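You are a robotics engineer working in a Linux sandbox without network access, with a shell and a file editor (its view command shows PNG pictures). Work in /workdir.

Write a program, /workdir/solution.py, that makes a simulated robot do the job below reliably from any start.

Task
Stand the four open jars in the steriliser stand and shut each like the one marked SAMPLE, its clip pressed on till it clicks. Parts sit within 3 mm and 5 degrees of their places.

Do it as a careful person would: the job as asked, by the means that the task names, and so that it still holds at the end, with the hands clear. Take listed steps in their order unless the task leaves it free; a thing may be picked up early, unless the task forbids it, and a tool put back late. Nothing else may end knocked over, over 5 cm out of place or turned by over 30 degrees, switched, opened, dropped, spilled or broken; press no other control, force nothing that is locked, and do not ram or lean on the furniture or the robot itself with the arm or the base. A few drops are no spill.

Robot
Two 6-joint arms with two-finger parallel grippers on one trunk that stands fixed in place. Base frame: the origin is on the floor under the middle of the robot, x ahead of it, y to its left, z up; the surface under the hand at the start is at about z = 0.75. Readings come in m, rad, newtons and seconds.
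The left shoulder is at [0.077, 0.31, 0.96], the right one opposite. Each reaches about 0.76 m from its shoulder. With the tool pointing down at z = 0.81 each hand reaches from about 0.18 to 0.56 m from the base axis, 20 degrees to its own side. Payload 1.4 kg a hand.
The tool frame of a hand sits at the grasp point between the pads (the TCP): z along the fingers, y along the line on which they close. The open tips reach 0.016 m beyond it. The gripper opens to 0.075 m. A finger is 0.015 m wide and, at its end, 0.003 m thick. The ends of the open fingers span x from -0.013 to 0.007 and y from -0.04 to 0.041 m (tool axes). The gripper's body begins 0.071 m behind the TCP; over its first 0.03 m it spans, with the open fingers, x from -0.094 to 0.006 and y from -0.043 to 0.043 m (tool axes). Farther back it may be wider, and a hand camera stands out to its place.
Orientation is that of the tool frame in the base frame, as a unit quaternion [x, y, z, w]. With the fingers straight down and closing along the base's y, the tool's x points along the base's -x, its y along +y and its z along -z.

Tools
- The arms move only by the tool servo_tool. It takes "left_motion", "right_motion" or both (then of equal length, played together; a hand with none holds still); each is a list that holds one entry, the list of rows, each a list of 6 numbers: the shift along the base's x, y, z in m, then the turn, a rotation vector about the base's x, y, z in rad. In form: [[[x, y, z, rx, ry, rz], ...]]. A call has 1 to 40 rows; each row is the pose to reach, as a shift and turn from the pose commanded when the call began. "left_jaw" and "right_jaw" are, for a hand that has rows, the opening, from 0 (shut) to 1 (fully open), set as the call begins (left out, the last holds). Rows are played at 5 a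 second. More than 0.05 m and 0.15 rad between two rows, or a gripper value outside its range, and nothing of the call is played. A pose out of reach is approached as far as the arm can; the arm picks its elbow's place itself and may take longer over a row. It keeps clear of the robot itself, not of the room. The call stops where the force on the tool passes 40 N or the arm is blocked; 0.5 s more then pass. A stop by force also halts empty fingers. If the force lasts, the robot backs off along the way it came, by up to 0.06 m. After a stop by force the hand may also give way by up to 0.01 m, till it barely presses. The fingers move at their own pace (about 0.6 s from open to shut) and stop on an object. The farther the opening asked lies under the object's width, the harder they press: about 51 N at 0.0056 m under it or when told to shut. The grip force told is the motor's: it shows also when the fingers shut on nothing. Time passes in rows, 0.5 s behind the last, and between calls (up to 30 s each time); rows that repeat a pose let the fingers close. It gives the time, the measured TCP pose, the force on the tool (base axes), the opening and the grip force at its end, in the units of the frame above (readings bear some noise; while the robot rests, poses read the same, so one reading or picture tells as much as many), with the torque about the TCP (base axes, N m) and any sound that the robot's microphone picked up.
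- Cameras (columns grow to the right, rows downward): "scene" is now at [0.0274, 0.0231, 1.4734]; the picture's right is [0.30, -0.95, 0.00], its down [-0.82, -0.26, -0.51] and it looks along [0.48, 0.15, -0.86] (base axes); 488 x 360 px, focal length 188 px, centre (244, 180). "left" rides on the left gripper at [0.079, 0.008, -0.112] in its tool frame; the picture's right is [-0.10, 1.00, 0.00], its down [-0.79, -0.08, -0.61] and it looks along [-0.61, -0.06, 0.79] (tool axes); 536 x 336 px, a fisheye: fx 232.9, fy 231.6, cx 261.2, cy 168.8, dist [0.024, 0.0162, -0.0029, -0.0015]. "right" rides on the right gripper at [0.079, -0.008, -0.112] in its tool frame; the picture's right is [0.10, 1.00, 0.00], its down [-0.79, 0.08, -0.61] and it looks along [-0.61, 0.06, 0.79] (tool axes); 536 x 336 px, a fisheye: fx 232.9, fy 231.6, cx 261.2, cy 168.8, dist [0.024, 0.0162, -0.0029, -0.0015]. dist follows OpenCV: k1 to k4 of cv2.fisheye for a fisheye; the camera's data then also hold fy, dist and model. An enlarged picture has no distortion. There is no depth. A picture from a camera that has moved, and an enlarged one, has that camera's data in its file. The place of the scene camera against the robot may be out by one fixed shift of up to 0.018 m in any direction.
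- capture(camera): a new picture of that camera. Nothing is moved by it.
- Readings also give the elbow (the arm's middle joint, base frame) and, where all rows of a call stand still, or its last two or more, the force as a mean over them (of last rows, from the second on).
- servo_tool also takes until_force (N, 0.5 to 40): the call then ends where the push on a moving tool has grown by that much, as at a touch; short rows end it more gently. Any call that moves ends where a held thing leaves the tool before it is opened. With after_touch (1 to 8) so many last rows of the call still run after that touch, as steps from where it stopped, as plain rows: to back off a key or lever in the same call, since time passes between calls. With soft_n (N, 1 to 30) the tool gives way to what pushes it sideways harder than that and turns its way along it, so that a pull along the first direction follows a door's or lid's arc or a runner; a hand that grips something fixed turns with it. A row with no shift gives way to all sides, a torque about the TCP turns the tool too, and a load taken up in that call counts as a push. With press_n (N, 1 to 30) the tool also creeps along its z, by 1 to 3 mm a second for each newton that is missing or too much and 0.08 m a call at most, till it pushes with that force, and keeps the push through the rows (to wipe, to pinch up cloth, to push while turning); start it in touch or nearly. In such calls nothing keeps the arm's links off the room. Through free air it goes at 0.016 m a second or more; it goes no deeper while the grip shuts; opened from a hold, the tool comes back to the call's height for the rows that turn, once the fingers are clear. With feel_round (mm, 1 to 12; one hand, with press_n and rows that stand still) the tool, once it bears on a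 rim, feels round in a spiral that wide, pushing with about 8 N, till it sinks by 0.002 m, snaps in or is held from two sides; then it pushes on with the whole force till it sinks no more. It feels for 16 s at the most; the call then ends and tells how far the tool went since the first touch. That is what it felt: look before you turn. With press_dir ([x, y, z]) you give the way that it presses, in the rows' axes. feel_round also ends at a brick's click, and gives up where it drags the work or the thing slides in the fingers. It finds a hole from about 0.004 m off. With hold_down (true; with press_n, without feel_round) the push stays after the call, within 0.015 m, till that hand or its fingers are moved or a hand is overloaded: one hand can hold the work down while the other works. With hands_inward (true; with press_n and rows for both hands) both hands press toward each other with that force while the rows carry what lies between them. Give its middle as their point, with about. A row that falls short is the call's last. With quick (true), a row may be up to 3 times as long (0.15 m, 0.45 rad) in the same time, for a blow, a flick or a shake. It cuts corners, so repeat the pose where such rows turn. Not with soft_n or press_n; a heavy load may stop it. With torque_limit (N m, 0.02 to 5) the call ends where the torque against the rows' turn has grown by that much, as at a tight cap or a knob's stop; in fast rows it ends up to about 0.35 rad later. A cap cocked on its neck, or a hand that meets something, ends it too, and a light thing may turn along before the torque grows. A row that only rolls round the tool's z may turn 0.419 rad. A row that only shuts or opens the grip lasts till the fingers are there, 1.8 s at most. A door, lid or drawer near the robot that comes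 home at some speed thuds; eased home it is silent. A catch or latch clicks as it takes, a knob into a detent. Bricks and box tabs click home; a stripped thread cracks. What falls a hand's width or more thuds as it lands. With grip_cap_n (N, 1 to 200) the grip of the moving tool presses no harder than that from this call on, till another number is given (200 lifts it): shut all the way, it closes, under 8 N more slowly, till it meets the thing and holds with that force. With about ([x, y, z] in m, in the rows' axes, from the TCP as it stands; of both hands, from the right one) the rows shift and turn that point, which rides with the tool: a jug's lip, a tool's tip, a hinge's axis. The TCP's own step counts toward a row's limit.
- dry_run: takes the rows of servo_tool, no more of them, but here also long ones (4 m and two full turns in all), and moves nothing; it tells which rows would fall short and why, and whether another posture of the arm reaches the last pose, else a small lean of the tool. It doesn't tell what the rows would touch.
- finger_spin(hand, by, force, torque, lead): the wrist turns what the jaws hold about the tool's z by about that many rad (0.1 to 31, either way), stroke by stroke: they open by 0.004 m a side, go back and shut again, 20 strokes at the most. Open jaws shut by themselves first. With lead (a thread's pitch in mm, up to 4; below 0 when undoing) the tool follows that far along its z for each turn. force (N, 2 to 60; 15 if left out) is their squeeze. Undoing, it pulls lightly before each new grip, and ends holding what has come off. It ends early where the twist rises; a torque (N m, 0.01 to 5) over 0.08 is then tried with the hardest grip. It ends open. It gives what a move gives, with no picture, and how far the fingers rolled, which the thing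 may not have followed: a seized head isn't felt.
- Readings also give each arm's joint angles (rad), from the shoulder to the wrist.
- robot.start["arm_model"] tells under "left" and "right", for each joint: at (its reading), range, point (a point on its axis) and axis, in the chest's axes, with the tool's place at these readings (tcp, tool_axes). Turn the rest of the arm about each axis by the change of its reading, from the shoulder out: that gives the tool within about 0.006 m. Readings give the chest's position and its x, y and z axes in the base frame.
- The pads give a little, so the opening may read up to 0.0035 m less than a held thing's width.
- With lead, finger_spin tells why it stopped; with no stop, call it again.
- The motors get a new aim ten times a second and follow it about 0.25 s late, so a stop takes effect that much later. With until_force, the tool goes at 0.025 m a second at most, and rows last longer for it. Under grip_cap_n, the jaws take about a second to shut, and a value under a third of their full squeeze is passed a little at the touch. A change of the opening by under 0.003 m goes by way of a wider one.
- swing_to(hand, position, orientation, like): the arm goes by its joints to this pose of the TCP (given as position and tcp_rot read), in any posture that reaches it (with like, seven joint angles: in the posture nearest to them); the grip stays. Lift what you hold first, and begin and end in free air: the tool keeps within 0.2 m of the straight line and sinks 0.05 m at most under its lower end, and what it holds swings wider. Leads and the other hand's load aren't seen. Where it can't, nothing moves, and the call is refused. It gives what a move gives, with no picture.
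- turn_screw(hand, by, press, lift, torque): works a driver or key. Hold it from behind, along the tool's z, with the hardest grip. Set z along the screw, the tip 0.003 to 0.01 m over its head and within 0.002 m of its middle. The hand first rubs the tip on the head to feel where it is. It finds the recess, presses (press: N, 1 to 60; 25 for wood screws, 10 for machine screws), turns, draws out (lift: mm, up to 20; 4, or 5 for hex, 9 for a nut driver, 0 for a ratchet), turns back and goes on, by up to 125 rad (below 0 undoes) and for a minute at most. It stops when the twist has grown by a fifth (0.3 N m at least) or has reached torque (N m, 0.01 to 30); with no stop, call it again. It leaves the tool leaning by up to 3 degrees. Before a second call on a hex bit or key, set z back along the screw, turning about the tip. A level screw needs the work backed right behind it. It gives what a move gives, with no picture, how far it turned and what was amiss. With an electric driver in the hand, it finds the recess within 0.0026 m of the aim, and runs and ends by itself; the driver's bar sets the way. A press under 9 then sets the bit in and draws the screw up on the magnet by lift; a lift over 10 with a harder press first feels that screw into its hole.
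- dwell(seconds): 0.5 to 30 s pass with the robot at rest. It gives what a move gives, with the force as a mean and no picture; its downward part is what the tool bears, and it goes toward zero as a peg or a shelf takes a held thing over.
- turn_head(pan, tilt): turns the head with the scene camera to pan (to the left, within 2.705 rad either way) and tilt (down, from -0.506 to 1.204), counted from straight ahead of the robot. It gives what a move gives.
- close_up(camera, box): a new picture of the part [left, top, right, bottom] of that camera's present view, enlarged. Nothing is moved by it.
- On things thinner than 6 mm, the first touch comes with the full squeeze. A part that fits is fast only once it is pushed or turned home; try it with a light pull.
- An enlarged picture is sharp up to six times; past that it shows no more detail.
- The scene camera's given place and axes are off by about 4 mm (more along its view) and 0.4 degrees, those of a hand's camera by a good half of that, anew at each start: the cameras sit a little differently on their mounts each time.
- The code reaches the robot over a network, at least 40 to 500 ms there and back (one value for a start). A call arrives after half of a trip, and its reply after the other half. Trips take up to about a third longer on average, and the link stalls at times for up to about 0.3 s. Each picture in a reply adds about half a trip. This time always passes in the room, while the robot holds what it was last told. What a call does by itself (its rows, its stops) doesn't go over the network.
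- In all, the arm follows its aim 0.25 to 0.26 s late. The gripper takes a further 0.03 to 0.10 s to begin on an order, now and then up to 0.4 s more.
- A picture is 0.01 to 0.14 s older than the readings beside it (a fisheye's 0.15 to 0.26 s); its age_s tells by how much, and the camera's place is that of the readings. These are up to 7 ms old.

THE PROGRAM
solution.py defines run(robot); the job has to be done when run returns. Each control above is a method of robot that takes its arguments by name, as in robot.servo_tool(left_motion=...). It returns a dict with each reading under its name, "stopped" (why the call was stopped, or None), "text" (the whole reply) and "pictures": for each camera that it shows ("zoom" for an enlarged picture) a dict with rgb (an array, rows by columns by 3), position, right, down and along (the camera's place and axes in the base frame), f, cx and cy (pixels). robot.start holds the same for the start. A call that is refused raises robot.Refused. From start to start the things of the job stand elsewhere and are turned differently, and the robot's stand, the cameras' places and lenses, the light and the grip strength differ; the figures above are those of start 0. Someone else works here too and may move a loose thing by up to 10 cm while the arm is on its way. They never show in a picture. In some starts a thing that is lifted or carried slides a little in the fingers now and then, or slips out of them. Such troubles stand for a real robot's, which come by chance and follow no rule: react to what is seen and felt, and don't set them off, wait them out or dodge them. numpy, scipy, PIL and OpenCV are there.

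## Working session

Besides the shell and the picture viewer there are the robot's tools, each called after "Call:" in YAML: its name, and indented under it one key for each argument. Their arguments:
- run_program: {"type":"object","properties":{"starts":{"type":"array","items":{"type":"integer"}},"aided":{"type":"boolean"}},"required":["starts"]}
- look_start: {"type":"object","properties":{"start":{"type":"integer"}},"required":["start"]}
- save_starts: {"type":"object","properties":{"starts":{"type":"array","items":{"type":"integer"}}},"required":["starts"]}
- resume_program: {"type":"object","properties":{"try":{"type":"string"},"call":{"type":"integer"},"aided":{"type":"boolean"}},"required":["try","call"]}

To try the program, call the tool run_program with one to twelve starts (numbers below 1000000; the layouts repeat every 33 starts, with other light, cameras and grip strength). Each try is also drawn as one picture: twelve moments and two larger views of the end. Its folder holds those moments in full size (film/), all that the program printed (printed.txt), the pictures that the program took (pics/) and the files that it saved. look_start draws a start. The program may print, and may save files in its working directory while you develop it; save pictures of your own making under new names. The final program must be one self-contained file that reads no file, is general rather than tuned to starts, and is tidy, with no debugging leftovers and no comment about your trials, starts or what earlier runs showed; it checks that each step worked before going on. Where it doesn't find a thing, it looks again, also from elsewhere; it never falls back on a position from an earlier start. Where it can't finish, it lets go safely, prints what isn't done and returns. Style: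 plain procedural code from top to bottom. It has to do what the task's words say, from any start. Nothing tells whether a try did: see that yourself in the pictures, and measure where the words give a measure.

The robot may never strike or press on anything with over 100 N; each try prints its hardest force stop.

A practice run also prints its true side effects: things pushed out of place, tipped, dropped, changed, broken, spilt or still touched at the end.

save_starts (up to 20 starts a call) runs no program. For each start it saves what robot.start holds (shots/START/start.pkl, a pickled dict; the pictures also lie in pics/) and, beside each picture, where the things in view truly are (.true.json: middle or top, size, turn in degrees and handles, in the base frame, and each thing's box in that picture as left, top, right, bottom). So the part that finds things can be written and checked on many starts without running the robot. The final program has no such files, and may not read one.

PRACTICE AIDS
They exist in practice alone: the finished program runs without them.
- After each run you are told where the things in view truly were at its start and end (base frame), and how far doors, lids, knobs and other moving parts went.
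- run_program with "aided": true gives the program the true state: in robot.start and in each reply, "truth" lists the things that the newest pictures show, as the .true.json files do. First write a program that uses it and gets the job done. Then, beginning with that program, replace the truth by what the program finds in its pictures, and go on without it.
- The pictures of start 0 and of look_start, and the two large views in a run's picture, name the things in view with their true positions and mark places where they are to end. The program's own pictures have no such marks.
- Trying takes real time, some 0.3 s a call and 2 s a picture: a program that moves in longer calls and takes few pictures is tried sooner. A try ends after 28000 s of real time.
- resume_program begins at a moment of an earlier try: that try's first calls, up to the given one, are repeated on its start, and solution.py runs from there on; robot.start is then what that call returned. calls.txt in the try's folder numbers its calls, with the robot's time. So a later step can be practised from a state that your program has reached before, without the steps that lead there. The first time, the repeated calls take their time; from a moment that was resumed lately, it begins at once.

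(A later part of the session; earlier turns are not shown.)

```bash
cd /workdir && cat src/30_camera.py src/40_shapes.py src/50_space.py
```

```text
# ---------------------------------------------------------------- pictures

def camera_of(picture, pose=None):
    """A picture as a pinhole camera, at the given pose or else at the one that came with it."""
    if pose is None:
        pose = shift(*picture["position"])
        axes = np.array([picture["right"], picture["down"], picture["along"]]).T
        pose[:3, :3] = Rotation.from_matrix(axes).as_matrix()
    return {"pose": pose, "f": picture["f"], "centre": np.array([picture["cx"], picture["cy"]]),
            "rgb": picture["rgb"]}


def project(camera, points):
    local = (points - camera["pose"][:3, 3]) @ camera["pose"][:3, :3]
    return local[..., :2] / np.maximum(local[..., 2:], 1e-3) * camera["f"] + camera["centre"]


def on_level(camera, pixels, height):
    """The points at this height that the pixels show."""
    rays = np.c_[(pixels - camera["centre"]) / camera["f"], np.ones(len(pixels))] @ camera["pose"][:3, :3].T
    return camera["pose"][:3, 3] + rays * (height - camera["pose"][2, 3]) / rays[:, 2:]


def sample(image, pixels):
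    pixels = (pixels - 0.5).astype(np.float32)
    return cv2.remap(image, pixels[..., 0], pixels[..., 1], cv2.INTER_LINEAR, borderMode=cv2.BORDER_REPLICATE)


def level_grid(xs, ys, height):
    return np.stack(np.broadcast_arrays(xs[:, None], ys[None, :], height), axis=-1)


def close_up(robot, name, lens, pose, middle, half):
    size = np.array(lens["rgb"].shape[1::-1])
    middle = np.clip(middle, half, size - half)
    box = np.r_[middle - half, middle + half].tolist()
    return camera_of(robot.close_up(camera=name, box=box)["pictures"]["zoom"], pose)


def scene_view(robot, scene, point, focal):
    """An enlarged scene picture round a point, with this focal length."""
    half = np.array(scene["rgb"].shape[1::-1]) / 2 * scene["f"] / focal
    return close_up(robot, "scene", scene, scene["pose"], project(scene, np.asarray(point)), half)


def hand_view(robot, arm, point, radius):
    """An enlarged hand picture that shows this much round a point."""
    pose, lens = tool_pose(arm) @ arm["mount"], arm["lens"]
    local = (point - pose[:3, 3]) @ pose[:3, :3]
    aside = np.linalg.norm(local[:2]) + 1e-9
    middle = local[:2] / aside * np.arctan2(aside, local[2]) * lens["f"] + [lens["cx"], lens["cy"]]
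    half = np.clip(np.arctan2(radius, np.linalg.norm(local)) * lens["f"], 45, 120)
    return close_up(robot, arm["name"], lens, pose, middle, np.array([half, half]))


# ---------------------------------------------------------------- shapes and their edges

def unit(vectors):
    return vectors / np.maximum(np.linalg.norm(vectors, axis=-1, keepdims=True), 1e-12)


def edge(start, end, normals, seen, hidden):
    """Points along an edge, each with its direction, the normals of the two faces that meet there,
    and its weight when neither, one or both of these faces are turned to the camera."""
    count = max(1, round(np.linalg.norm(end - start) / 0.003))
    return [np.r_[start + (end - start) * (k + 0.5) / count, unit(end - start), *normals, hidden, 1, seen]
            for k in range(count)]


def turned_shape(profile, hidden=0.0, at=(0, 0), facets=48):
    """The edges of a solid of revolution; its profile runs anticlockwise in (radius, height), in mm."""
    profile = np.array(profile) / 1000
    normals = unit(np.roll(profile, -1, axis=0) - profile)[:, ::-1] * [1, -1]
    step, rows = 2 * np.pi / facets, []

    def around(vector, angle):
        return np.array([vector[0] * np.cos(angle), vector[0] * np.sin(angle), vector[1]])

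    for k, corner in enumerate(profile):
        following = profile[(k + 1) % len(profile)]
        for angle in np.arange(facets) * step:
            if corner[0] > 0:
                rows.append(np.r_[around(corner, angle), around((1, 0), angle + np.pi / 2),
                                  around(normals[k - 1], angle), around(normals[k], angle), hidden, 1, 1])
            if corner[0] > 0 and abs(normals[k][0]) > 0.5:
                rows += edge(around(corner, angle), around(following, angle),
                             [around(normals[k], angle + way * step / 2) for way in (-1, 1)], 0, 0)
    return np.array(rows) + np.r_[at, np.zeros(13)]


def bar_shape(profile, width):
    """The edges of a bar along x; its profile runs anticlockwise in (y, z), in mm."""
    profile = np.c_[np.zeros(len(profile)), profile] / 1000
    normals = np.cross(unit(np.roll(profile, -1, axis=0) - profile), [1, 0, 0])
    half, rows = np.array([width / 2000, 0, 0]), []
    for k, corner in enumerate(profile):
        rows += edge(corner - half, corner + half, [normals[k - 1], normals[k]], 1, 0)
        for end in (half, -half):
            rows += edge(corner + end, profile[(k + 1) % len(profile)] + end, [normals[k], unit(end)], 1, 0)
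    return np.array(rows)


def raised(shape, height):
    return shape + np.r_[0, 0, height, np.zeros(12)]


def mirrored(half):
    return half + [(-y, z) for y, z in half[::-1]]


def outline_shape(corners):
    """The edges along a chain of corners, in mm, that show from every side."""
    corners = np.array(corners) / 1000
    return np.array([row for pair in zip(corners, corners[1:]) for row in edge(*pair, np.zeros((2, 3)), 1, 1)])


# Each part has its origin in the middle of its underside. A ring's tab points along x, a clip spans along y.
SHAPES = {
    "jar": np.r_[turned_shape([(0, 4), (24.5, 4), (24.5, 56), (18.3, 62), (18.3, 66.5), (0, 66.5)]),
                 turned_shape([(0, 0), (25, 0), (27, 2), (27, 58.5), (29, 58.5), (29, 64.5), (21.5, 64.5),
                               (21.5, 72.5), (20, 74), (18.5, 74), (0, 66)])],
    "ring": np.r_[turned_shape([(22.5, 0), (29, 0), (29, 3), (22.5, 3)]),
                  outline_shape([(29, -4.5, 3), (37, -4.5, 3), (37, 4.5, 3), (29, 4.5, 3)])],
    "lid": np.r_[turned_shape([(0, 0), (29, 0), (29, 13), (27, 15), (0, 15)]),
                 turned_shape([(0, 0), (23.7, 0), (22.5, 9), (0, 9)])],
    "clip": np.r_[bar_shape(mirrored([(30, 28.5), (30, 5), (34, 0), (35, 1), (31.7, 5.5), (31.7, 30)]), 16),
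                  bar_shape(mirrored([(8, 30), (8, 42)]), 15)],
    "cup": turned_shape([(31, 0), (33.5, 0), (33.5, 22), (31, 22)]),
}
# The parts of a shut jar in their order, with the height of each over the jar's underside.
SEATS = {"jar": 0.0, "ring": 0.0645, "lid": 0.0675, "clip": 0.0537}
SHAPES["sample"] = np.concatenate([raised(SHAPES[kind], seat) for kind, seat in SEATS.items()])


def visible_edges(camera, shape, pose, cover):
    """The edge points of a shape that the picture should show: places, pixels, normals and weights."""
    sight = moved(np.linalg.inv(pose), [camera["pose"][:3, 3]]) - shape[:, :3]
    facing = ((shape[:, 6:9] * sight).sum(1) > 0).astype(int) + ((shape[:, 9:12] * sight).sum(1) > 0)
    weights = shape[np.arange(len(shape)), 12 + facing]
    points = moved(pose, shape[:, :3])
    pixels = project(camera, points)
    along = project(camera, moved(pose, shape[:, :3] + shape[:, 3:6] * 1e-4)) - pixels
    shown = (weights > 0) & (pixels > 2).all(1) & (pixels < np.array(cover.shape[::-1]) - 2).all(1)
    shown[shown] = ~cover[tuple(pixels[shown, ::-1].astype(int).T)]
    return points[shown], pixels[shown], unit(along[shown, ::-1] * [1, -1]), weights[shown]


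def edges_across(camera, pixels, normals, reach):
    """The strength and exact offset of the picture's edges on a line across each edge point."""
    if "log" not in camera:
        camera["log"] = cv2.GaussianBlur(np.log(camera["rgb"].astype(np.float32) + 25), (0, 0), 0.7)
    offsets = np.arange(-reach - 2, reach + 3)
    lines = pixels[:, None] + normals[:, None] * offsets[:, None]
    aside = normals[:, None, ::-1] * [1, -1]
    colours = np.mean([sample(camera["log"], lines + aside * k) for k in (-2.4, -1.2, 0, 1.2, 2.4)], axis=0)
    slope = np.linalg.norm(colours[:, 2:] - colours[:, :-2], axis=-1)
    before, here, after = slope[:, :-2], slope[:, 1:-1], slope[:, 2:]
    peak = (here > before) & (here >= after)
    exact = offsets[2:-2] + peak * 0.5 * (after - before) / np.maximum(2 * here - before - after, 1e-6)
    return peak * here**2 / (here**2 + 0.08**2), exact


def edge_support(camera, shape, pose, cover, slack=1.2):
    """The share of a shape's edges that the picture confirms at this pose."""
    _, pixels, normals, weights = visible_edges(camera, shape, pose, cover)
    if len(pixels) < 12:
        return 0.0
    strength, exact = edges_across(camera, pixels, normals, int(3 * slack))
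    return np.average((strength * np.exp(-0.5 * (exact / slack)**2)).max(1), weights=weights)


def align(camera, shape, guess, frame, spread, cover, centre, scatter, count):
    """Pull the edges of a shape onto those of the picture from many starting points round a centre.
    Poses count in units of the spread, from the guess, in the frame's axes. Gives the best few."""
    def pose_at(values):
        return frame @ as_pose(values * spread) @ np.linalg.inv(frame) @ guess

    points, pixels, normals, weights = visible_edges(camera, shape, pose_at(centre), cover)
    if len(pixels) < 12:
        return []
    nudges = pose_at(centre + np.eye(6) * 1e-3) @ np.linalg.inv(pose_at(centre))
    slopes = ((project(camera, moved(nudges, points)) - pixels) * normals).sum(-1).T * 1e3
    reach = int(np.clip(2.5 * scatter * np.linalg.norm(slopes, axis=1).max(), 6, 60))
    strength, exact = edges_across(camera, pixels, normals, reach)
    strongest = np.argsort(-strength, axis=1)[:, :max(4, reach // 2)]
    strength, exact = (np.take_along_axis(table, strongest, 1) for table in (strength, exact))
    gaps = exact[:, None, :] - np.arange(-reach, reach + 1)[:, None]
    squares = (slopes[:, :, None] * slopes[:, None, :]).reshape(-1, 36)
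    steps = np.random.default_rng(0).normal(0, scatter, (count, 6))
    steps[0], rows = 0, np.arange(len(pixels))
    for slack in (5, 3, 2, 1.2) if count > 1 else (2, 1.2):
        pull = strength[:, None, :] * np.exp(-0.5 * (gaps / slack)**2)
        match, nearest = pull.max(2), np.take_along_axis(exact, pull.argmax(2), 1)
        for _ in range(4):
            columns = np.clip(np.rint(steps @ slopes.T) + reach, 0, 2 * reach).astype(int)
            trust = match[rows, columns] * weights * 0.15 / slack**2
            steps = np.linalg.solve((trust @ squares).reshape(-1, 6, 6) + np.eye(6),
                                    ((trust * nearest[rows, columns]) @ slopes - centre)[..., None])[..., 0]
    merit = match[rows, columns] @ weights / weights.sum() - 0.005 * ((centre + steps)**2).sum(1)
    best = []
    for step in steps[np.argsort(-merit)]:
        if len(best) < 4 and all(np.abs(slopes @ (step - other)).mean() > 1.5 for other in best):
            best.append(step)
    return [(centre + step, pose_at(centre + step)) for step in best]


def fit_shape(camera, shape, guess, frame, spread, cover=None):
    """The pose near the guess at which a shape's edges match the picture best, and how well they do.
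    The spread tells how far the guess may be off, as a shift and a turn in the frame's axes."""
    cover = np.zeros(camera["rgb"].shape[:2], bool) if cover is None else cover
    problem = (camera, shape, guess, frame, np.array(spread), cover)
    results = [(-1.0, guess, 0.0)]
    for values, pose in align(*problem, np.zeros(6), 1.0, 120):
        for scatter, count in ((0.25, 20), (0.0, 1)):
            values, pose = (align(*problem, values, scatter, count) or [(values, pose)])[0]
        support = edge_support(camera, shape, pose, cover)
        results.append((support - 0.005 * values @ values, pose, support))
    return max(results, key=lambda result: result[0])[1:]


# ---------------------------------------------------------------- free space

TABLE, BOARD, PLATE = 0.75, 0.762, 0.765
CELL = 0.002
MAP_X, MAP_Y = np.arange(0.0, 0.9, CELL), np.arange(-0.7, 0.8, CELL)
# Sections of a finger in the tool frame: z, x of its back, and its thickness.
FINGER = np.array([(0.015, -0.006, 0.003), (0.0, -0.018, 0.007), (-0.02, -0.037, 0.012),
                   (-0.04, -0.06, 0.022), (-0.056, -0.096, 0.03)])
FINGER_FRONT = 0.006


def finger_points(opening, side):
    levels = np.r_[FINGER[0, 0], 0.008, np.arange(0, -0.057, -0.014)]
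    backs, thicknesses = (np.interp(-levels, -FINGER[:, 0], FINGER[:, k]) for k in (1, 2))
    return np.array([(x, side * (opening / 2 + y), z) for z, back, thickness in zip(levels, backs, thicknesses)
                     for x in np.linspace(back, FINGER_FRONT, 3) for y in (0, thickness)])


def hand_points(opening):
    """Points on the fingers, the palm, the wrist and the camera, in the tool frame."""
    palm = [(x, y, -0.062) for x in (-0.094, -0.044, 0.006) for y in (-0.045, -0.015, 0.015, 0.045)]
    wrist = [(x, y, z) for x in (-0.075, -0.013) for y in (-0.03, 0.03) for z in (-0.11, -0.16, -0.24)]
    camera = [(x, y, z) for x, z in ((0.068, -0.118), (0.085, -0.1), (0.11, -0.118)) for y in (-0.024, 0, 0.024)]
    return np.r_[finger_points(opening, 1), finger_points(opening, -1), palm, wrist, camera]


def cells_of(points):
    cells = np.rint((points[..., :2] - [MAP_X[0], MAP_Y[0]]) / CELL).astype(int)
    return np.clip(cells, 0, [len(MAP_X) - 1, len(MAP_Y) - 1])


def height_at(heights, points):
    cells = cells_of(points)
    return heights[cells[..., 0], cells[..., 1]]


def add_block(heights, points):
    """Raise the height map to the top of these points, all over their outline."""
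    block = np.zeros_like(heights)
    cv2.fillConvexPoly(block, cv2.convexHull(cells_of(points)[:, ::-1].astype(np.int32)), points[:, 2].max())
    np.maximum(heights, block, out=heights)


def widened(heights, margin):
    size = 2 * round(margin / CELL) + 1
    return cv2.dilate(heights, cv2.getStructuringElement(cv2.MORPH_ELLIPSE, (size, size)))


def travel(robot, arm, goal, heights, load=np.zeros((0, 3)), **options):
    """Rise, cross over everything in the height map and come down at the goal joints."""
    start, end = tool_pose(arm), tool_pose(arm, goal)
    step = step_between(start, end)
    count = int(max(np.linalg.norm(step[:3]) / 0.03, np.abs(goal - arm["joints"]).max() / 0.085,
                    np.linalg.norm(step[3:]) / 0.1)) + 2
    poses = np.array([tool_pose(arm, joints) for joints in np.linspace(arm["joints"], goal, count)])
    points = moved(poses, np.r_[hand_points(FULL_OPENING), load])
    rise = (height_at(widened(heights, 0.03), points) + 0.025 - points[..., 2]).max(axis=1)
    poses[:, 2, 3] = max(start[2, 3], end[2, 3], (poses[:, 2, 3] + rise).max())
    path = np.clip(joints_for(arm, poses), JOINT_LOW, JOINT_HIGH)
    ways = np.tanh(np.diff(path, axis=0, prepend=[arm["joints"]]) / 0.004)
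    path = np.clip([command_for(arm, joints, way * SENSE) for joints, way in zip(path, ways)], JOINT_LOW, JOINT_HIGH)
    return arrive(robot, arm, goal, eased(arm, [arm["command"], path[0]], 5) + eased(arm, path, 5), **options)


def park(robot, arm, heights):
    """Take the hand to the side, out of the scene camera's view and the other arm's way."""
    pose = shift(0.18, 0.48 * arm["side"], 1.0) @ turn("z", arm["side"]) @ DOWN
    if np.linalg.norm(step_between(tool_pose(arm), pose)[:3]) > 0.05:
        travel(robot, arm, joints_for(arm, pose[None])[0], heights)
```

```bash
cd /workdir && cat src/60_calibration.py src/65_survey.py
```

```text
# ---------------------------------------------------------------- calibration on the stand

HOLE_PITCH = 0.01194
CUP_PLACES = [(x, y) for x in (0.048, -0.048) for y in (0.048, -0.048)]
PLATE_SHAPE = turned_shape([(0, -3), (108, -3), (108, 0), (0, 0)], facets=96)
STAND_SHAPE = np.concatenate([PLATE_SHAPE] + [SHAPES["cup"] + np.r_[place, np.zeros(13)] for place in CUP_PLACES])
FINGERTIP_OUTLINE = np.array([(6, 7.5, -10), (6, 5.8, 0), (6, 3, 15), (6, 0, 15), (-4.5, 0, 15), (-13, 0, 6),
                              (-19, 0, -2), (-25.5, 0, -12)])


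def find_holes(camera, stand, reach):
    """The places of small round dark spots at the level of the stand's plate, in the stand's frame."""
    fine = 0.0005
    axis = np.arange(-reach, reach, fine)
    grey = camera["rgb"].astype(np.float32).mean(axis=2)
    top = cv2.GaussianBlur(sample(grey, project(camera, moved(stand, level_grid(axis, axis, 0.0)))), (0, 0), 1)
    ground = cv2.morphologyEx(top, cv2.MORPH_CLOSE, cv2.getStructuringElement(cv2.MORPH_ELLIPSE, (17, 17)))
    dark = 1 - top / (ground + 1)
    _, labels, boxes, _ = cv2.connectedComponentsWithStats((dark > 0.25).astype(np.uint8))
    spots = []
    for label, (left, up, width, height, area) in enumerate(boxes):
        if 20 < area < 130 and area > 0.62 * width * height and max(width, height) < 1.45 * min(width, height):
            window = np.s_[up:up + height, left:left + width]
            weights = (labels[window] == label) * np.clip(dark[window] - 0.25, 0, 0.2)
            spots.append((np.mgrid[window] * weights).sum(axis=(1, 2)) / weights.sum())
    return np.reshape(spots, (-1, 2)) * fine - reach


def number_holes(spots):
    """Grid numbers for the spots, counted from one in their midst, and which spots lie on the grid."""
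    distances, neighbours = cKDTree(spots).query(spots, 5)
    regular = (np.abs(distances[:, 1:] / HOLE_PITCH - 1) < 0.25).all(axis=1)
    if regular.sum() < 4:
        return spots, np.zeros(len(spots), bool)
    away = np.linalg.norm(spots - np.median(spots[regular], axis=0), axis=1)
    first = np.argmin(np.where(regular, away, np.inf))
    links = (spots[neighbours[first, 1:]] - spots[first]) @ [1, 1j]
    numbers = (spots - spots[first]) @ [1, 1j] / (links**4).mean()**0.25
    numbers, away = np.c_[numbers.real, numbers.imag], np.linalg.norm(spots - spots[first], axis=1)
    for radius, slack in ((0.022, 0.3), (0.035, 0.2), (0.05, 0.15), (0.08, 0.12), (0.2, 0.1), (0.2, 0.06)):
        good = (away < radius) & (np.abs(numbers - np.rint(numbers)).max(axis=1) < slack)
        mapping = cv2.findHomography(spots[good], np.rint(numbers[good]))[0] if good.sum() > 4 else None
        if mapping is None:
            return spots, np.zeros(len(spots), bool)
        numbers = cv2.perspectiveTransform(spots[None], mapping)[0]
    return np.rint(numbers), good


def sight_stand(camera, stand):
    """The camera's pose in the stand's frame, from the holes and the cups; None if they don't show."""
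    spots = find_holes(camera, stand, 0.15)
    numbers, good = number_holes(spots) if len(spots) >= 30 else (spots, np.zeros(0, bool))
    if good.sum() < 30:
        return None
    pixels = project(camera, moved(stand, np.c_[spots[good], np.zeros(good.sum())]))
    numbers = numbers[good] + np.rint((spots[good] / HOLE_PITCH - numbers[good]).mean(axis=0))
    holes, rough = np.c_[numbers * HOLE_PITCH, np.zeros(len(numbers))], np.linalg.inv(stand) @ camera["pose"]
    solution = least_squares(lambda step: (project(dict(camera, pose=as_pose(step) @ rough), holes) - pixels).ravel(),
                             np.zeros(6), loss="cauchy", f_scale=0.2, x_scale=0.01)
    seen, cover = dict(camera, pose=as_pose(solution.x) @ rough), np.zeros(camera["rgb"].shape[:2], bool)
    middles = [shift(i * HOLE_PITCH, j * HOLE_PITCH) for i in range(-5, 6) for j in range(-5, 6)]
    supports = [edge_support(seen, STAND_SHAPE, middle, cover, slack=1.5) for middle in middles]
    return np.linalg.inv(middles[np.argmax(supports)]) @ seen["pose"] if max(supports) > 0.4 else None


def viewpoints(arm, stand):
    """Joints from which the hand camera sees the stand well, each unlike those before it."""
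    way = stand[:3, 3] - arm["base"]
    facing = shift(*arm["base"][:2]) @ turn("z", np.arctan2(way[1], way[0]))
    poses = np.array([facing @ shift(out, aside, z) @ turn("z", heading) @ turn("y", -lean) @ DOWN
                      for out in np.arange(0.22, 0.66, 0.04) for aside in (-0.1, 0, 0.1) for z in (0.93, 0.99)
                      for heading in (-0.7, -0.35, 0, 0.35, 0.7) for lean in (-0.3, 0, 0.3, 0.55, 0.75)])
    joints, cameras = joints_for(arm, poses), poses @ arm["mount"]
    sight = stand[:3, 3] - cameras[:, :3, 3]
    local = np.einsum("nij,ni->nj", cameras[:, :3, :3], unit(sight))
    good = ((room_in_joints(joints) > 0.15) & (unit(sight)[:, 2] < -0.55) & (np.linalg.norm(sight, axis=1) < 0.42)
            & (np.abs(local[:, 0]) < 0.25) & (local[:, 1] < -0.1) & (local[:, 1] > -0.45) & (poses[:, 0, 3] > 0.27))
    joints = joints[good]
    chosen = [joints[np.argmin(np.linalg.norm(joints - np.median(joints, axis=0), axis=1))]]
    for _ in range(9):
        chosen.append(joints[np.argmax(cKDTree(chosen).query(joints)[0])])
    return chosen


def fit_arm(arm, stand, views, mount):
    """Set the arm's joint offsets, origin and camera mount so that they explain its views of the stand."""
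    spread = np.array([8, 5, 5, 35, 35, 35, 18, 15, 3, 0.4, 0.4, 0.4, 4, 4, 4]) / 1000

    def errors(values):
        arm["offsets"], arm["origin"], step = np.split(values * spread, [6, 9])
        arm["mount"] = as_pose(step) @ mount
        misses = [step_between(stand, tool_pose(arm, joints) @ arm["mount"] @ np.linalg.inv(seen))
                  for joints, seen in views]
        return np.r_[(np.array(misses) / [6e-4, 6e-4, 8e-4, 2e-3, 2e-3, 2e-3]).ravel(), values]

    errors(least_squares(errors, np.zeros(15), loss="soft_l1", f_scale=3).x)


def mount_by_fingertips(robot, arm):
    """The hand camera's pose in the tool frame, from where it sees the open fingers; None if it doesn't."""
    camera = dict(hand_view(robot, arm, tool_pose(arm)[:3, 3], 0.058), pose=arm["mount"])
    outline = FINGERTIP_OUTLINE + [0, arm["opening"] * 500, 0]
    shape = np.r_[outline_shape(outline), outline_shape(outline * [1, -1, 1])]
    fingers, support = fit_shape(camera, shape, np.eye(4), np.eye(4), [0.003, 0.003, 0.004, 0, 0, 0])
    return np.linalg.inv(fingers) @ arm["mount"] if support > 0.65 else None


def calibrate(robot, arm, stand, heights):
    """Find where the arm truly stands against its readings; False if it cannot see enough for that."""
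    mount, views = None, []
    for joints in viewpoints(arm, stand):
        travel(robot, arm, joints, heights, opening=FULL_OPENING)
        if mount is None:
            mount = mount_by_fingertips(robot, arm)
        seen = sight_stand(hand_view(robot, arm, stand[:3, 3], 0.125), stand)
        if seen is not None:
            views.append((arm["joints"], seen))
        if views and mount is not None:
            fit_arm(arm, stand, views, mount)
            if len(views) >= 5:
                break
    return mount is not None and len(views) >= 3


# ---------------------------------------------------------------- finding things

SURVEY_FOCAL = 800
WORK_MIDDLE = np.array([0.43, 0.1, BOARD])
BOARD_HALF = (0.165, 0.43)
# The ways a thing can rest: its turn from upright, the height of its landmark, and the yaws that differ.
EVERY_YAW = np.radians(np.arange(0, 360, 15))
RESTS = {
    "sample": [(0, 0.113, EVERY_YAW[:12])],
    "clip": [(0, 0.036, EVERY_YAW[:12]), (np.pi / 2, 0.008, EVERY_YAW), (np.pi, 0.006, EVERY_YAW[:12])],
    "ring": [(0, 0.0015, EVERY_YAW), (0, 0.0155, EVERY_YAW)],
    "lid": [(0, 0.008, [0])],
    "jar": [(0, 0.036, [0]), (np.radians(88), 0.028, EVERY_YAW)],
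}
# The landmark is the middle of a thing's coloured patch: its height in the thing, and the patch's radii.
LANDMARKS = {"sample": (0.0897, 0, 0.008), "clip": (0.036, 0, 0.008), "ring": (0.0015, 0.022, 0.029),
             "lid": (0.008, 0, 0.024), "jar": (0.036, 0, 0.028)}
LEAST_SUPPORT = {"sample": 0.38, "clip": 0.5, "ring": 0.62, "lid": 0.35, "jar": 0.5}


def overview(robot, scene):
    """One sharp picture of the whole work area, put together from six enlarged ones."""
    size = np.array(scene["rgb"].shape[1::-1])
    half = size / 2 * scene["f"] / SURVEY_FOCAL
    middle = project(scene, WORK_MIDDLE)
    tiles = [close_up(robot, "scene", scene, scene["pose"], middle + half * [i, j] * 0.98, half)
             for i in (-2, 0, 2) for j in (-1, 1)]
    return stitched(tiles)


def stitched(tiles):
    """One camera from enlarged pictures that share a pose and a focal length."""
    size = np.array(tiles[0]["rgb"].shape[1::-1])
    centres = np.array([tile["centre"] / tile["f"] * SURVEY_FOCAL for tile in tiles])
    centre = centres.max(axis=0)
    width, height = np.ceil(centre - centres.min(axis=0) + size).astype(int)
    pixels = np.dstack(np.meshgrid(np.arange(width), np.arange(height))) + 0.5
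    total, weights = np.zeros((height, width, 3)), np.zeros((height, width, 1))
    for tile in tiles:
        inside = (pixels - centre) / SURVEY_FOCAL * tile["f"] + tile["centre"]
        weight = np.maximum(np.minimum(inside, size - inside).min(axis=2, keepdims=True), 1e-3)
        total += sample(tile["rgb"], inside) * weight
        weights += weight
    return {"pose": tiles[0]["pose"], "f": SURVEY_FOCAL, "centre": centre, "rgb": (total / weights).astype(np.float32)}


def from_above(camera, image, height):
    """An image of the camera, laid out like the height map on the level at this height."""
    return sample(image.astype(np.float32), project(camera, level_grid(MAP_X, MAP_Y, height)))


def tints(camera, stand):
    """How much redder than green and how much greener than blue each pixel is, against the stand's steel."""
    logs = np.log(cv2.GaussianBlur(camera["rgb"].astype(np.float32), (0, 0), 1) + 12)
    ratios = logs[..., :2] - logs[..., 1:]
    line = np.linspace(-0.1, 0.1, 100)
    steel = project(camera, moved(stand, np.r_[np.outer(line, [1, 0, 0]), np.outer(line, [0, 1, 0])]))
    ratios -= np.median(sample(ratios, steel[None])[0], axis=0)
    return ratios[..., 0], ratios[..., 1]


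def colour_masks(camera, stand):
    red, yellow = tints(camera, stand)
    grey = np.log(cv2.GaussianBlur(camera["rgb"].astype(np.float32).mean(axis=2), (0, 0), 1) + 25)
    mottled = (np.hypot(*np.gradient(grey)) > 0.04) & (red > 0.1)
    knob = (red < -0.15) & (yellow < -0.17)
    return {"sample": knob, "clip": knob, "ring": (red > 0.5) & (yellow > 0.3),
            "lid": (red < -0.04) & (np.abs(yellow - 0.09) < 0.13), "jar": (red > 0.4) | mottled}


def box_corners(half_x, half_y, low, high):
    return np.array([(x, y, z) for x in (-half_x, half_x) for y in (-half_y, half_y) for z in (low, high)])


def find_board(camera, stand):
    """The pose of the board's top: the rectangle that is least yellow against the table round it."""
    yellow, best = from_above(camera, tints(camera, stand)[1], BOARD), (-np.inf, None)
    offsets = level_grid(np.arange(-100, 101) * CELL, np.arange(-230, 231) * CELL, 0.0)
    for yaw in np.radians(np.arange(-4, 4.1, 0.5)):
        outside = (np.abs(moved(turn("z", -yaw), offsets)[..., :2]) - BOARD_HALF).max(axis=-1)
        scores = cv2.filter2D(yellow, -1, np.clip(outside / CELL, -1, 1) * (np.abs(outside) < 0.012))
        scores[np.abs(MAP_X - stand[0, 3]) > 0.17] = -np.inf
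        i, j = np.unravel_index(np.argmax(scores), scores.shape)
        best = max(best, (scores[i, j], shift(MAP_X[i], MAP_Y[j], BOARD) @ turn("z", yaw)), key=lambda pair: pair[0])
    return best[1]


def silhouettes(camera, clouds):
    """The pixels that the hulls of these clouds of points hide."""
    cover = np.zeros(camera["rgb"].shape[:2], np.uint8)
    for points in clouds:
        cv2.fillConvexPoly(cover, cv2.convexHull(project(camera, points).astype(np.int32)), 1)
    return cv2.dilate(cover, np.ones((5, 5))) > 0


def points_of(thing):
    return moved(thing["pose"], SHAPES[thing["kind"]][:, :3])


def landmark(thing):
    return moved(thing["pose"], [[0, 0, LANDMARKS[thing["kind"]][0]]])[0]


def patches(camera, mask, kind):
    """The pixels at which a mask looks most like the coloured patch of this kind, best first."""
    _, inner, outer = LANDMARKS[kind]
    level = BOARD + RESTS[kind][-1][1]
    away = np.hypot(*np.mgrid[-15:16, -15:16]) * CELL
    kernel = ((away >= inner) & (away <= outer)).astype(np.float32)
    scores = cv2.filter2D(from_above(camera, mask, level), -1, kernel / kernel.sum())
    scores = cv2.GaussianBlur(scores, (0, 0), 0.6 * (outer - inner) / CELL / 2)
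    scores[(MAP_X < 0.17) | (MAP_X > 0.765)] = scores[:, np.abs(MAP_Y - WORK_MIDDLE[1]) > 0.6] = 0
    cells = np.argwhere((scores == widened(scores, 0.024)) & (scores > 0.12))
    cells = cells[np.argsort(-scores[tuple(cells.T)])][:9]
    return project(camera, np.c_[MAP_X[cells[:, 0]], MAP_Y[cells[:, 1]], np.full(len(cells), level)])


def refit(camera, thing, reach, cover, tilt=0.1):
    """The thing as the picture shows it, looked for within about this reach of where it is thought to be."""
    pose, support = fit_shape(camera, SHAPES[thing["kind"]], thing["pose"], shift(*landmark(thing)),
                              [reach, reach, reach * 0.7, tilt, tilt, 0.1], cover)
    return dict(thing, pose=pose, support=support)


def recognise(camera, kind, pixel, ground, cover):
    """The thing of this kind that best explains the picture round a coloured patch."""
    fits = []
    for tilt, height, yaws in RESTS[kind]:
        place = on_level(camera, pixel[None], BOARD + height)
        place = on_level(camera, pixel[None], height_at(ground, place)[0] + height)[0]
        steps = np.linspace(-0.012, 0.012, 5 if len(yaws) == 1 else 3) if kind == "jar" else [0]
        poses = [shift(*place + [x, y, 0]) @ turn("z", yaw) @ turn("y", tilt) @ shift(z=-LANDMARKS[kind][0])
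                 for yaw in yaws for x in steps for y in steps]
        poses.sort(key=lambda pose: -edge_support(camera, SHAPES[kind], pose, cover, slack=2.5))
        fits += [refit(camera, {"kind": kind, "pose": pose}, 0.004, cover) for pose in poses[:2]]
    return max(fits, key=lambda thing: thing["support"])


def rough_stand(camera):
    """A first guess at the stand's pose, from where the picture shows a regular grid of holes."""
    spots = find_holes(camera, shift(*WORK_MIDDLE[:2], PLATE), 0.33)
    if len(spots) < 30:
        return None
    distances, neighbours = cKDTree(spots).query(spots, 3)
    regular = (np.abs(distances[:, 1:] / HOLE_PITCH - 1) < 0.15).all(axis=1)
    if regular.sum() < 15:
        return None
    links = (spots[neighbours[regular, 1]] - spots[regular]) @ [1, 1j]
    return shift(*WORK_MIDDLE[:2] + np.median(spots[regular], axis=0), PLATE) @ turn("z", np.angle((links**4).sum()) / 4)


def level(pose, height):
    """The pose set upright at this height."""
    return shift(*pose[:2, 3], height) @ turn("z", np.arctan2(pose[1, 0], pose[0, 0]))


def first_look(robot):
    """The scene camera, the stand and the board, placed so that they agree; None if the stand doesn't show."""
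    for pan in (0.0, 0.3, -0.3):
        robot.turn_head(pan=pan, tilt=1.03)
        scene = camera_of(robot.capture(camera="scene")["pictures"]["scene"])
        view = overview(robot, scene)
        stand = rough_stand(view)
        seen = None if stand is None else sight_stand(scene_view(robot, scene, stand[:3, 3], 1100), stand)
        if seen is not None:
            stand = level(scene["pose"] @ np.linalg.inv(seen), PLATE)
            scene["pose"] = view["pose"] = stand @ seen
            world = {"scene": scene, "stand": stand, "board": find_board(view, stand), "fixtures": [],
                     "things": [], "stacks": [[] for _ in CUP_PLACES]}
            find_things(world, view)
            return world
    return None


def ground_of(world):
    """The height map of the table, the board and the stand's plate."""
    heights = np.full((len(MAP_X), len(MAP_Y)), TABLE, np.float32)
    add_block(heights, moved(world["board"], box_corners(*BOARD_HALF, 0, 0)))
    add_block(heights, moved(world["stand"], PLATE_SHAPE[:, :3]))
    return heights


def heights_of(world, without=()):
    """The height map of everything that is known, but for these things."""
    heights = ground_of(world)
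    blocks = [box_corners(0.16, 0.4, 0, 0.92), *world["fixtures"]]
    for quarter in range(4):
        corner = world["stand"] @ turn("z", quarter * np.pi / 2)
        blocks += [moved(corner @ shift(*CUP_PLACES[0]), SHAPES["cup"][:, :3]),
                   moved(corner @ shift(x=0.103), box_corners(0.003, 0.023, 0, 0.04))]
    blocks += [points_of(thing) for thing in sum(world["stacks"], world["things"])
               if not any(thing is other for other in without)]
    for block in blocks:
        add_block(heights, block)
    return heights


def wanted(world, kind):
    """How many things of this kind are still to be found."""
    known = sum(thing["kind"] == kind for thing in sum(world["stacks"], world["things"]))
    return (1 if kind == "sample" else len(CUP_PLACES)) - known


def note_fixtures(world):
    """Take the block under the sample and the rack under a row of rings into the height map."""
    for thing in world["things"]:
        if thing["kind"] == "sample" and "noted" not in thing:
            thing["noted"] = True
            world["fixtures"].append(moved(shift(*thing["pose"][:2, 3]), box_corners(0.042, 0.042, BOARD, 0.786)))
    racked = [thing["pose"][:3, 3] for thing in world["things"] if thing["kind"] == "ring" and "noted" not in thing
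              and thing["pose"][2, 3] > BOARD + 0.007]
    if len(racked) > 2 and "rack" not in world:
        world["rack"] = shift(*np.median(racked, axis=0) - world["board"][:3, 3]) @ world["board"]
        world["rack"][2, 3] = BOARD
        world["fixtures"].append(moved(world["rack"], box_corners(0.15, 0.018, 0, 0.014)))


def find_things(world, camera, hidden=()):
    """Add to the world the things that it lacks and the picture shows."""
    masks, ground = colour_masks(camera, world["stand"]), ground_of(world)
    for kind in RESTS:
        if wanted(world, kind) > 0:
            known = sum(world["stacks"], world["things"])
            cover = silhouettes(camera, [*hidden, *map(points_of, known)])
            mask = masks[kind] & ~cover & ~silhouettes(camera, world["fixtures"] if kind == "jar" else [])
            found = [recognise(camera, kind, pixel, ground, cover) for pixel in patches(camera, mask, kind)]
            for thing in sorted(found, key=lambda thing: -thing["support"]):
                apart = all(np.linalg.norm(landmark(thing) - landmark(other)) > 0.025
                            for other in world["things"] if other["kind"] == kind)
                if wanted(world, kind) > 0 and thing["support"] > LEAST_SUPPORT[kind] and apart:
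                    world["things"].append(thing)
        note_fixtures(world)
```

```bash
cd /workdir && cat src/70_plan.py src/80_handle.py src/90_job.py
```

```text
# ---------------------------------------------------------------- choosing holds

HOVER = 0.04
EXTRA_MOVE = 4.0


def holds(height, depth, width, leans, spins=EVERY_YAW, slews=(0,), cost=0.0):
    """Ways to hold a part: the fingers meet it at this height and this far beyond the TCP.
    Each has the tool's pose in the part's frame for all the spins that come to the same.
    A light part may be taken askew by one of the slews; the fingers turn it square as they shut."""
    return [{"height": height, "width": width, "cost": cost, "opening": min(width + 0.02, FULL_OPENING),
             "slews": np.radians(slews),
             "tools": np.array([shift(z=height) @ turn("z", spin) @ turn("y", -lean) @ DOWN @ shift(z=-depth)
                                for spin in spins])}
            for lean in np.radians(leans)]


LEANS = [*range(-30, 40, 5), *range(40, 66, 2)]
HOLDS = {
    "jar": holds(0.0605, 0.007, 0.058, LEANS) + holds(0.036, 0.004, 0.054, range(-140, 141, 10), cost=1),
    "ring": holds(0.0015, 0.007, 0.058, LEANS),
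    "lid": holds(0.0095, 0.010, 0.058, LEANS),
    "clip": (holds(0.0385, 0.010, 0.016, LEANS, (0, np.pi), (0, -15, 15, -30, 30))
             + holds(0.037, 0.010, 0.015, LEANS, (np.pi / 2, -np.pi / 2), (0, -15, 15, -30, 30), cost=0.5)
             + holds(0.018, 0.008, 0.0634, range(-180, 180, 10), (0, np.pi), (0, -15, 15), cost=2)),
}


def margins_of(heights):
    """The height map widened by the room that a hand must have, and by the room that it should have."""
    return widened(heights, 0.004), widened(heights, 0.012)


def tool_costs(arm, tools, opening, margins):
    """How awkward each pose of the tool is; infinite where it is out of reach or the hand would hit something."""
    costs = np.full(len(tools), np.inf)
    near = np.linalg.norm(tools[:, :2, 3] - arm["base"][:2], axis=1) < 0.75
    chosen = np.flatnonzero(near & (tools[:, 2, 2] < -0.4))
    if len(chosen) == 0:
        return costs
    joints = joints_for(arm, tools[chosen])
    room = np.minimum(room_in_joints(joints), room_in_joints(joints_for(arm, shift(z=HOVER) @ tools[chosen])))
    chosen, joints, room = chosen[room > 0.06], joints[room > 0.06], room[room > 0.06]
    line_of_sight = np.outer([0.3, 0.5, 0.7], arm["mount"][:3, 3])
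    hand = np.r_[hand_points(opening), line_of_sight]
    points = moved(tools[chosen], hand)
    tight, loose = (points[..., 2] - height_at(heights, points) for heights in margins)
    cramped = (loose < np.clip(-hand[:, 2] * 0.2, -0.002, 0.012)).any(axis=1)
    lean = np.arccos(np.clip(-tools[chosen, 2, 2], -1, 1))
    awkward = (lean / 0.6)**2 + (joints[:, 4] / 0.7)**2 + (joints[:, 5] / 1.3)**2 + np.maximum(0.25 - room, 0) * 10
    costs[chosen] = np.where(tight[:, :-len(line_of_sight)].min(axis=1) > -0.002, awkward + 2 * cramped, np.inf)
    return costs


def cost_table(arms, kind, poses, margins):
    """The least cost for each of these poses of a part (rows) with each arm and hold (columns)."""
    return np.array([tool_costs(arm, (poses[:, None] @ hold["tools"]).reshape(-1, 4, 4), hold["opening"], margins)
                     .reshape(len(poses), len(hold["tools"])).min(axis=1) + hold["cost"] / 2
                     for arm in arms for hold in HOLDS[kind]]).T


def best_grip(arm, hold, pose, margins):
    """The cost of taking a part with this hold, the tool's pose for it, and the part's pose in the fingers."""
    slewed = np.array([pose @ turn("z", slew) for slew in hold["slews"]])
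    tools = slewed[:, None] @ hold["tools"]
    costs = tool_costs(arm, tools.reshape(-1, 4, 4), hold["opening"], margins).reshape(len(slewed), -1)
    costs += hold["cost"] / 2 + (hold["slews"][:, None] / 0.3)**2
    slew, spin = np.unravel_index(np.argmin(costs), costs.shape)
    return costs[slew, spin], tools[slew, spin], np.linalg.inv(hold["tools"][spin])


def taking_costs(arms, thing, margins):
    return np.array([best_grip(arm, hold, thing["pose"], margins)[0] for arm in arms for hold in HOLDS[thing["kind"]]])


def resting_poses(world, thing, heights):
    """Poses on free spots of the board in which a part can wait for another hold or the other hand."""
    kind = thing["kind"]
    spots = moved(world["board"], level_grid(np.arange(-0.12, 0.13, 0.03), np.arange(-0.36, 0.37, 0.03), 0.0))
    spots = spots[height_at(widened(heights, 0.05), spots) < BOARD + 0.001]
    rests = RESTS[kind][:2 if thing["pose"][2, 2] < 0.7 and kind in ("jar", "clip") else 1]
    return np.array([shift(*spot) @ shift(z=height) @ turn("z", yaw) @ turn("y", tilt) @ shift(z=-LANDMARKS[kind][0])
                     for tilt, height, yaws in rests for yaw in (yaws[:1] if kind == "ring" else yaws)
                     for spot in spots]).reshape(-1, 4, 4)


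def first_move(arms, thing, taking, poses, table, onward, detours):
    """The first move on a thing's cheapest way. The table tells the costs of holding it at each pose,
    and onward what it costs to leave it there; so many times it may be put down on the way."""
    final = np.isfinite(onward)
    for _ in range(detours):
        onward = np.minimum(onward, (table + (table + onward[:, None]).min(axis=0)).min(axis=1) + EXTRA_MOVE)
    totals = taking + table + onward[:, None]
    row, column = np.unravel_index(np.argmin(totals), totals.shape)
    arm, hold = divmod(column, len(HOLDS[thing["kind"]]))
    return {"cost": totals[row, column], "least": taking.min(), "thing": thing, "arm": arms[arm],
            "hold": HOLDS[thing["kind"]][hold], "goal": poses[row], "final": final[row]}


def seat_poses(world, cup, kind):
    """The poses in which the next part may sit on a stack; a clip keeps clear of the ring's tab."""
    stack = world["stacks"][cup]
    seat = shift(*(stack[0]["pose"] if stack else world["stand"] @ shift(*CUP_PLACES[cup]))[:2, 3], PLATE + SEATS[kind])
    poses = np.array([seat @ turn("z", yaw) for yaw in (EVERY_YAW[:12] if kind == "clip" else [0])])
    return poses[np.abs(poses[:, :3, 1] @ stack[1]["pose"][:3, 0]) < 0.8] if kind == "clip" else poses


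def plan_seating(arms, world, cup, kind):
    """The next move that brings a part of this kind to this cup; None if there is no way."""
    seats = seat_poses(world, cup, kind)
    seating = 1.5 * cost_table(arms, kind, seats, margins_of(heights_of(world, world["stacks"][cup])))
    for detours in (0, 3):
        moves = []
        for thing in [thing for thing in world["things"] if thing["kind"] == kind]:
            heights = heights_of(world, [thing])
            margins = margins_of(heights)
            rests = resting_poses(world, thing, heights) if detours else seats[:0]
            table = np.r_[seating, cost_table(arms, kind, rests, margins)]
            onward = np.r_[np.zeros(len(seats)), np.full(len(rests), np.inf)]
            moves.append(first_move(arms, thing, taking_costs(arms, thing, margins), np.r_[seats, rests], table,
                                    onward, detours))
        moves = [move for move in moves if np.isfinite(move["cost"])]
        move = min(moves, key=lambda move: move["cost"] - move["least"], default=None)
        if move and move["cost"] - move["least"] < seating.min() + EXTRA_MOVE:
            break
    return move


def with_full_stacks(world, heights):
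    heights = heights.copy()
    for place in CUP_PLACES:
        add_block(heights, moved(world["stand"] @ shift(*place), SHAPES["sample"][:, :3]))
    return heights


def plan_fetching(arms, world, thing):
    """The next move that brings a thing to a free spot where the hands get at it well; None if there is none."""
    heights = heights_of(world, [thing])
    margins, rests = margins_of(with_full_stacks(world, heights)), resting_poses(world, thing, heights)
    rests = rests[np.linalg.norm(rests[:, :2, 3] - thing["pose"][:2, 3], axis=1) > 0.07]
    if len(rests) == 0:
        return None
    table = cost_table(arms, thing["kind"], rests, margins)
    onward = np.minimum(table.reshape(len(rests), len(arms), -1).min(axis=2), EXTRA_MOVE).sum(axis=1)
    onward[rests[:, 2, 2] < 0.7] = np.inf
    move = first_move(arms, thing, taking_costs(arms, thing, margins_of(heights)), rests, table, onward, 3)
    return dict(move, final=False) if np.isfinite(move["cost"]) else None


def will_be_shut_in(arms, world, thing):
    """Whether the jars in the stand will make it much harder to get at a thing than it is before."""
    heights = heights_of(world, world["things"])
    now, later = (taking_costs(arms, thing, margins_of(map_)).min() for map_ in (heights, with_full_stacks(world, heights)))
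    return later > now + 2.5


# ---------------------------------------------------------------- taking and putting down

RING_PINCH = [0.053]
WEIGHTS = {"jar": 1.5, "ring": 0.0, "lid": 0.3, "clip": 0.1}
# How far over its seat each part begins to slip over or into what is below it.
ENTRIES = {"jar": 0.022, "ring": 0.0095, "lid": 0.0065, "clip": 0.029}
LEAST_CLOSE_SUPPORT = {"jar": 0.3, "ring": 0.4, "lid": 0.3, "clip": 0.35}


def finger_clouds(arm):
    return [moved(tool_pose(arm), finger_points(arm["opening"], side)) for side in (1, -1)]


def look_at(robot, arm, thing, reach):
    """The thing as the hand camera sees it now; None if it isn't there."""
    camera = hand_view(robot, arm, landmark(thing), 0.05 + 2 * reach)
    seen = refit(camera, thing, reach, silhouettes(camera, finger_clouds(arm)))
    return seen if seen["support"] > LEAST_CLOSE_SUPPORT[thing["kind"]] else None


def is_near(pose, other, distance, angle):
    step = step_between(pose, other)
    return np.linalg.norm(step[:3]) < distance and np.linalg.norm(step[3:]) < angle


def holding(arm, hold):
    return hold["width"] - 0.012 < arm["opening"] < hold["width"] + 0.005


def take(robot, world, arm, thing, hold):
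    """Look at a thing from close by, grip it and lift it; False if it isn't in the fingers then."""
    margins = margins_of(heights_of(world, [thing]))
    for _ in range(3):
        cost, tool, in_hand = best_grip(arm, hold, thing["pose"], margins)
        if not np.isfinite(cost):
            return False
        hover = max(0.035, points_of(thing)[:, 2].max() - moved(tool, hand_points(0))[:, 2].min() + 0.018)
        if not travel(robot, arm, hover_joints(arm, tool, hover), heights_of(world), opening=hold["opening"]):
            return False
        seen = look_at(robot, arm, thing, 0.005)
        if seen is None:
            world["things"] = [other for other in world["things"] if other is not thing]
            return False
        planned, tool = tool, seen["pose"] @ np.linalg.inv(thing["pose"]) @ tool
        thing["pose"] = seen["pose"]
        if is_near(planned, tool, 0.004, 0.07):
            break
    miss = creep(robot, arm, tool, 0.0015)
    if np.linalg.norm(miss) < 0.005:
        set_jaws(robot, arm, RING_PINCH[0] if thing["kind"] == "ring" else 0)
    if not holding(arm, hold):
        let_go(robot, arm, hold, hover)
        return False
    arm["tip"], arm["load"] = in_hand, WEIGHTS[thing["kind"]]
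    rise(robot, arm, 0.03)
    return True


def let_go(robot, arm, hold, height):
    set_jaws(robot, arm, hold["opening"])
    arm["tip"], arm["load"] = np.eye(4), 0.0
    rise(robot, arm, height)


def held_part(camera, arm, kind, hold):
    """The pose of the part in the fingers, in the tool frame; None if the picture doesn't show it there."""
    tool = tool_pose(arm)
    frame = shift(*moved(tip_pose(arm), [[0, 0, hold["height"]]])[0] - tool[:3, 3]) @ tool
    pose, support = fit_shape(camera, SHAPES[kind], tip_pose(arm), frame, [0.003, 0.0006, 0.003, 0.03, 0.1, 0.03],
                              silhouettes(camera, finger_clouds(arm)))
    return np.linalg.inv(tool) @ pose if support > LEAST_CLOSE_SUPPORT[kind] else None


def stack_shape(stack):
    if not stack:
        return SHAPES["cup"]
    shape = np.concatenate([raised(SHAPES[part["kind"]], SEATS[part["kind"]]) for part in stack])
    return shape[(shape[:, 2] > ENTRIES["jar"]) & (np.hypot(shape[:, 0], shape[:, 1]) < 0.0292)]


def stack_axis(camera, stack, guess, clouds):
    """Where the picture shows the foot of a stack's axis, or the middle of its empty cup; None if it doesn't."""
    foot = shift(*guess[:2, 3], PLATE)
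    pose, support = fit_shape(camera, stack_shape(stack), foot, foot, [0.002, 0.002, 0.001, 0, 0, 0],
                              silhouettes(camera, clouds))
    return pose[:3, 3] if support > 0.3 else None


def press_home(robot, arm, seat):
    """Press harder and harder till the clip clicks; False if it doesn't."""
    for force in (5, 10, 15, 20, 25, 30):
        arm["load"] = -force
        reply = play(robot, arm, eased(arm, [arm["command"], command_for(arm, arm["joints"])], 4))
        if "click" in reply["text"] or reply["stopped"]:
            break
    arm["load"] = 0.0
    play(robot, arm, eased(arm, [arm["command"], command_for(arm, arm["joints"], 0)], 4))
    return "click" in reply["text"]


def put(robot, world, arm, thing, hold, goal, stack):
    """Carry the part to its goal, which is a seat on a stack or else on the board, and let go of it there."""
    kind, heights = thing["kind"], heights_of(world, [thing])
    margins = margins_of(heights_of(world, [thing, *(stack or [])]))
    goal = best_grip(arm, dict(hold, slews=np.zeros(1)), goal, margins)[1] @ arm["tip"]
    entry = 0.0 if stack is None else ENTRIES[kind]
    hover = max(0.035, entry + 0.02)
    for _ in range(3):
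        planned = goal @ np.linalg.inv(arm["tip"])
        travel(robot, arm, hover_joints(arm, goal, hover), heights, moved(arm["tip"], SHAPES[kind][::7, :3]))
        middle = (landmark(dict(thing, pose=tip_pose(arm))) + goal[:3, 3]) / 2
        camera = hand_view(robot, arm, middle, 0.07)
        in_hand = held_part(camera, arm, kind, hold) if holding(arm, hold) else None
        if in_hand is None:
            break
        arm["tip"] = in_hand
        if stack is not None:
            foot = stack_axis(camera, stack, goal, [*finger_clouds(arm), points_of(dict(thing, pose=tip_pose(arm)))])
            if foot is not None:
                goal = shift(*foot + [0, 0, SEATS[kind]] - goal[:3, 3]) @ goal
        if is_near(planned, goal @ np.linalg.inv(arm["tip"]), 0.004, 0.05):
            break
    if stack is not None:
        creep(robot, arm, shift(z=entry + 0.003) @ goal, 0.001)
    creep(robot, arm, shift(z=0.003) @ goal, 0.001, tries=4)
    creep(robot, arm, shift(z=-0.001) @ goal, 0.005, tries=2)
    if stack is not None and kind == "clip":
        press_home(robot, arm, goal)
    thing["pose"] = tip_pose(arm)
    let_go(robot, arm, hold, 0.04)
    seen = look_at(robot, arm, thing, 0.003)
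    if seen is not None:
        thing["pose"] = seen["pose"]
    step = step_between(goal, thing["pose"])
    return seen is not None and np.linalg.norm(step[:3]) < 0.003 and thing["pose"][2, 2] > np.cos(0.06)


# ---------------------------------------------------------------- the job

def survey(robot, world):
    """Check with the scene camera that the loose things are where they were, and look for those that aren't."""
    view = overview(robot, world["scene"])
    kept = []
    for thing in world["things"]:
        others = [points_of(other) for other in sum(world["stacks"], world["things"])
                  if other is not thing and other["pose"][0, 3] < thing["pose"][0, 3]]
        seen = refit(view, thing, 0.002, silhouettes(view, others), tilt=0.03)
        if thing["kind"] == "sample" or seen["support"] > 0.85 * LEAST_SUPPORT[thing["kind"]]:
            kept.append(thing)
    world["things"] = kept
    find_things(world, view)


def cups_in_order(arms, world):
    """The cups, the farthest first, so that no hand has to reach over a finished jar."""
    places = moved(world["stand"], np.c_[CUP_PLACES, np.zeros(len(CUP_PLACES))])
    return np.argsort([-min(np.linalg.norm(place[:2] - arm["base"][:2]) for arm in arms) for place in places])


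def next_move(arms, world):
    """The next move and the stack that it ends on, if it does; None if there is nothing that can be done."""
    if not any(world["stacks"]):
        moves = [plan_fetching(arms, world, thing) for thing in world["things"]
                 if thing["kind"] != "sample" and will_be_shut_in(arms, world, thing)]
        if any(moves):
            return dict(min(filter(None, moves), key=lambda move: move["cost"]), stack=None)
    for layer, kind in enumerate(SEATS):
        for cup in cups_in_order(arms, world):
            move = plan_seating(arms, world, cup, kind) if len(world["stacks"][cup]) == layer else None
            if move:
                return dict(move, stack=world["stacks"][cup] if move["final"] else None)
    return None


def carry_out(robot, world, move):
    arm, thing, stack = move["arm"], move["thing"], move["stack"]
    if take(robot, world, arm, thing, move["hold"]):
        if put(robot, world, arm, thing, move["hold"], move["goal"], stack) and stack is not None:
            world["things"] = [other for other in world["things"] if other is not thing]
            stack.append(thing)
    park(robot, arm, heights_of(world))


def work(robot, arms, world):
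    for _ in range(40):
        survey(robot, world)
        move = next_move(arms, world)
        if move is None:
            break
        carry_out(robot, world, move)


def run(robot):
    arms = [new_arm(name, robot.start) for name in ("left", "right")]
    unknown = np.full((len(MAP_X), len(MAP_Y)), 0.885, np.float32)
    for arm in arms:
        park(robot, arm, unknown)
    world = first_look(robot)
    for arm in arms:
        calibrate(robot, arm, world["stand"], unknown)
        park(robot, arm, unknown)
    work(robot, arms, world)
```

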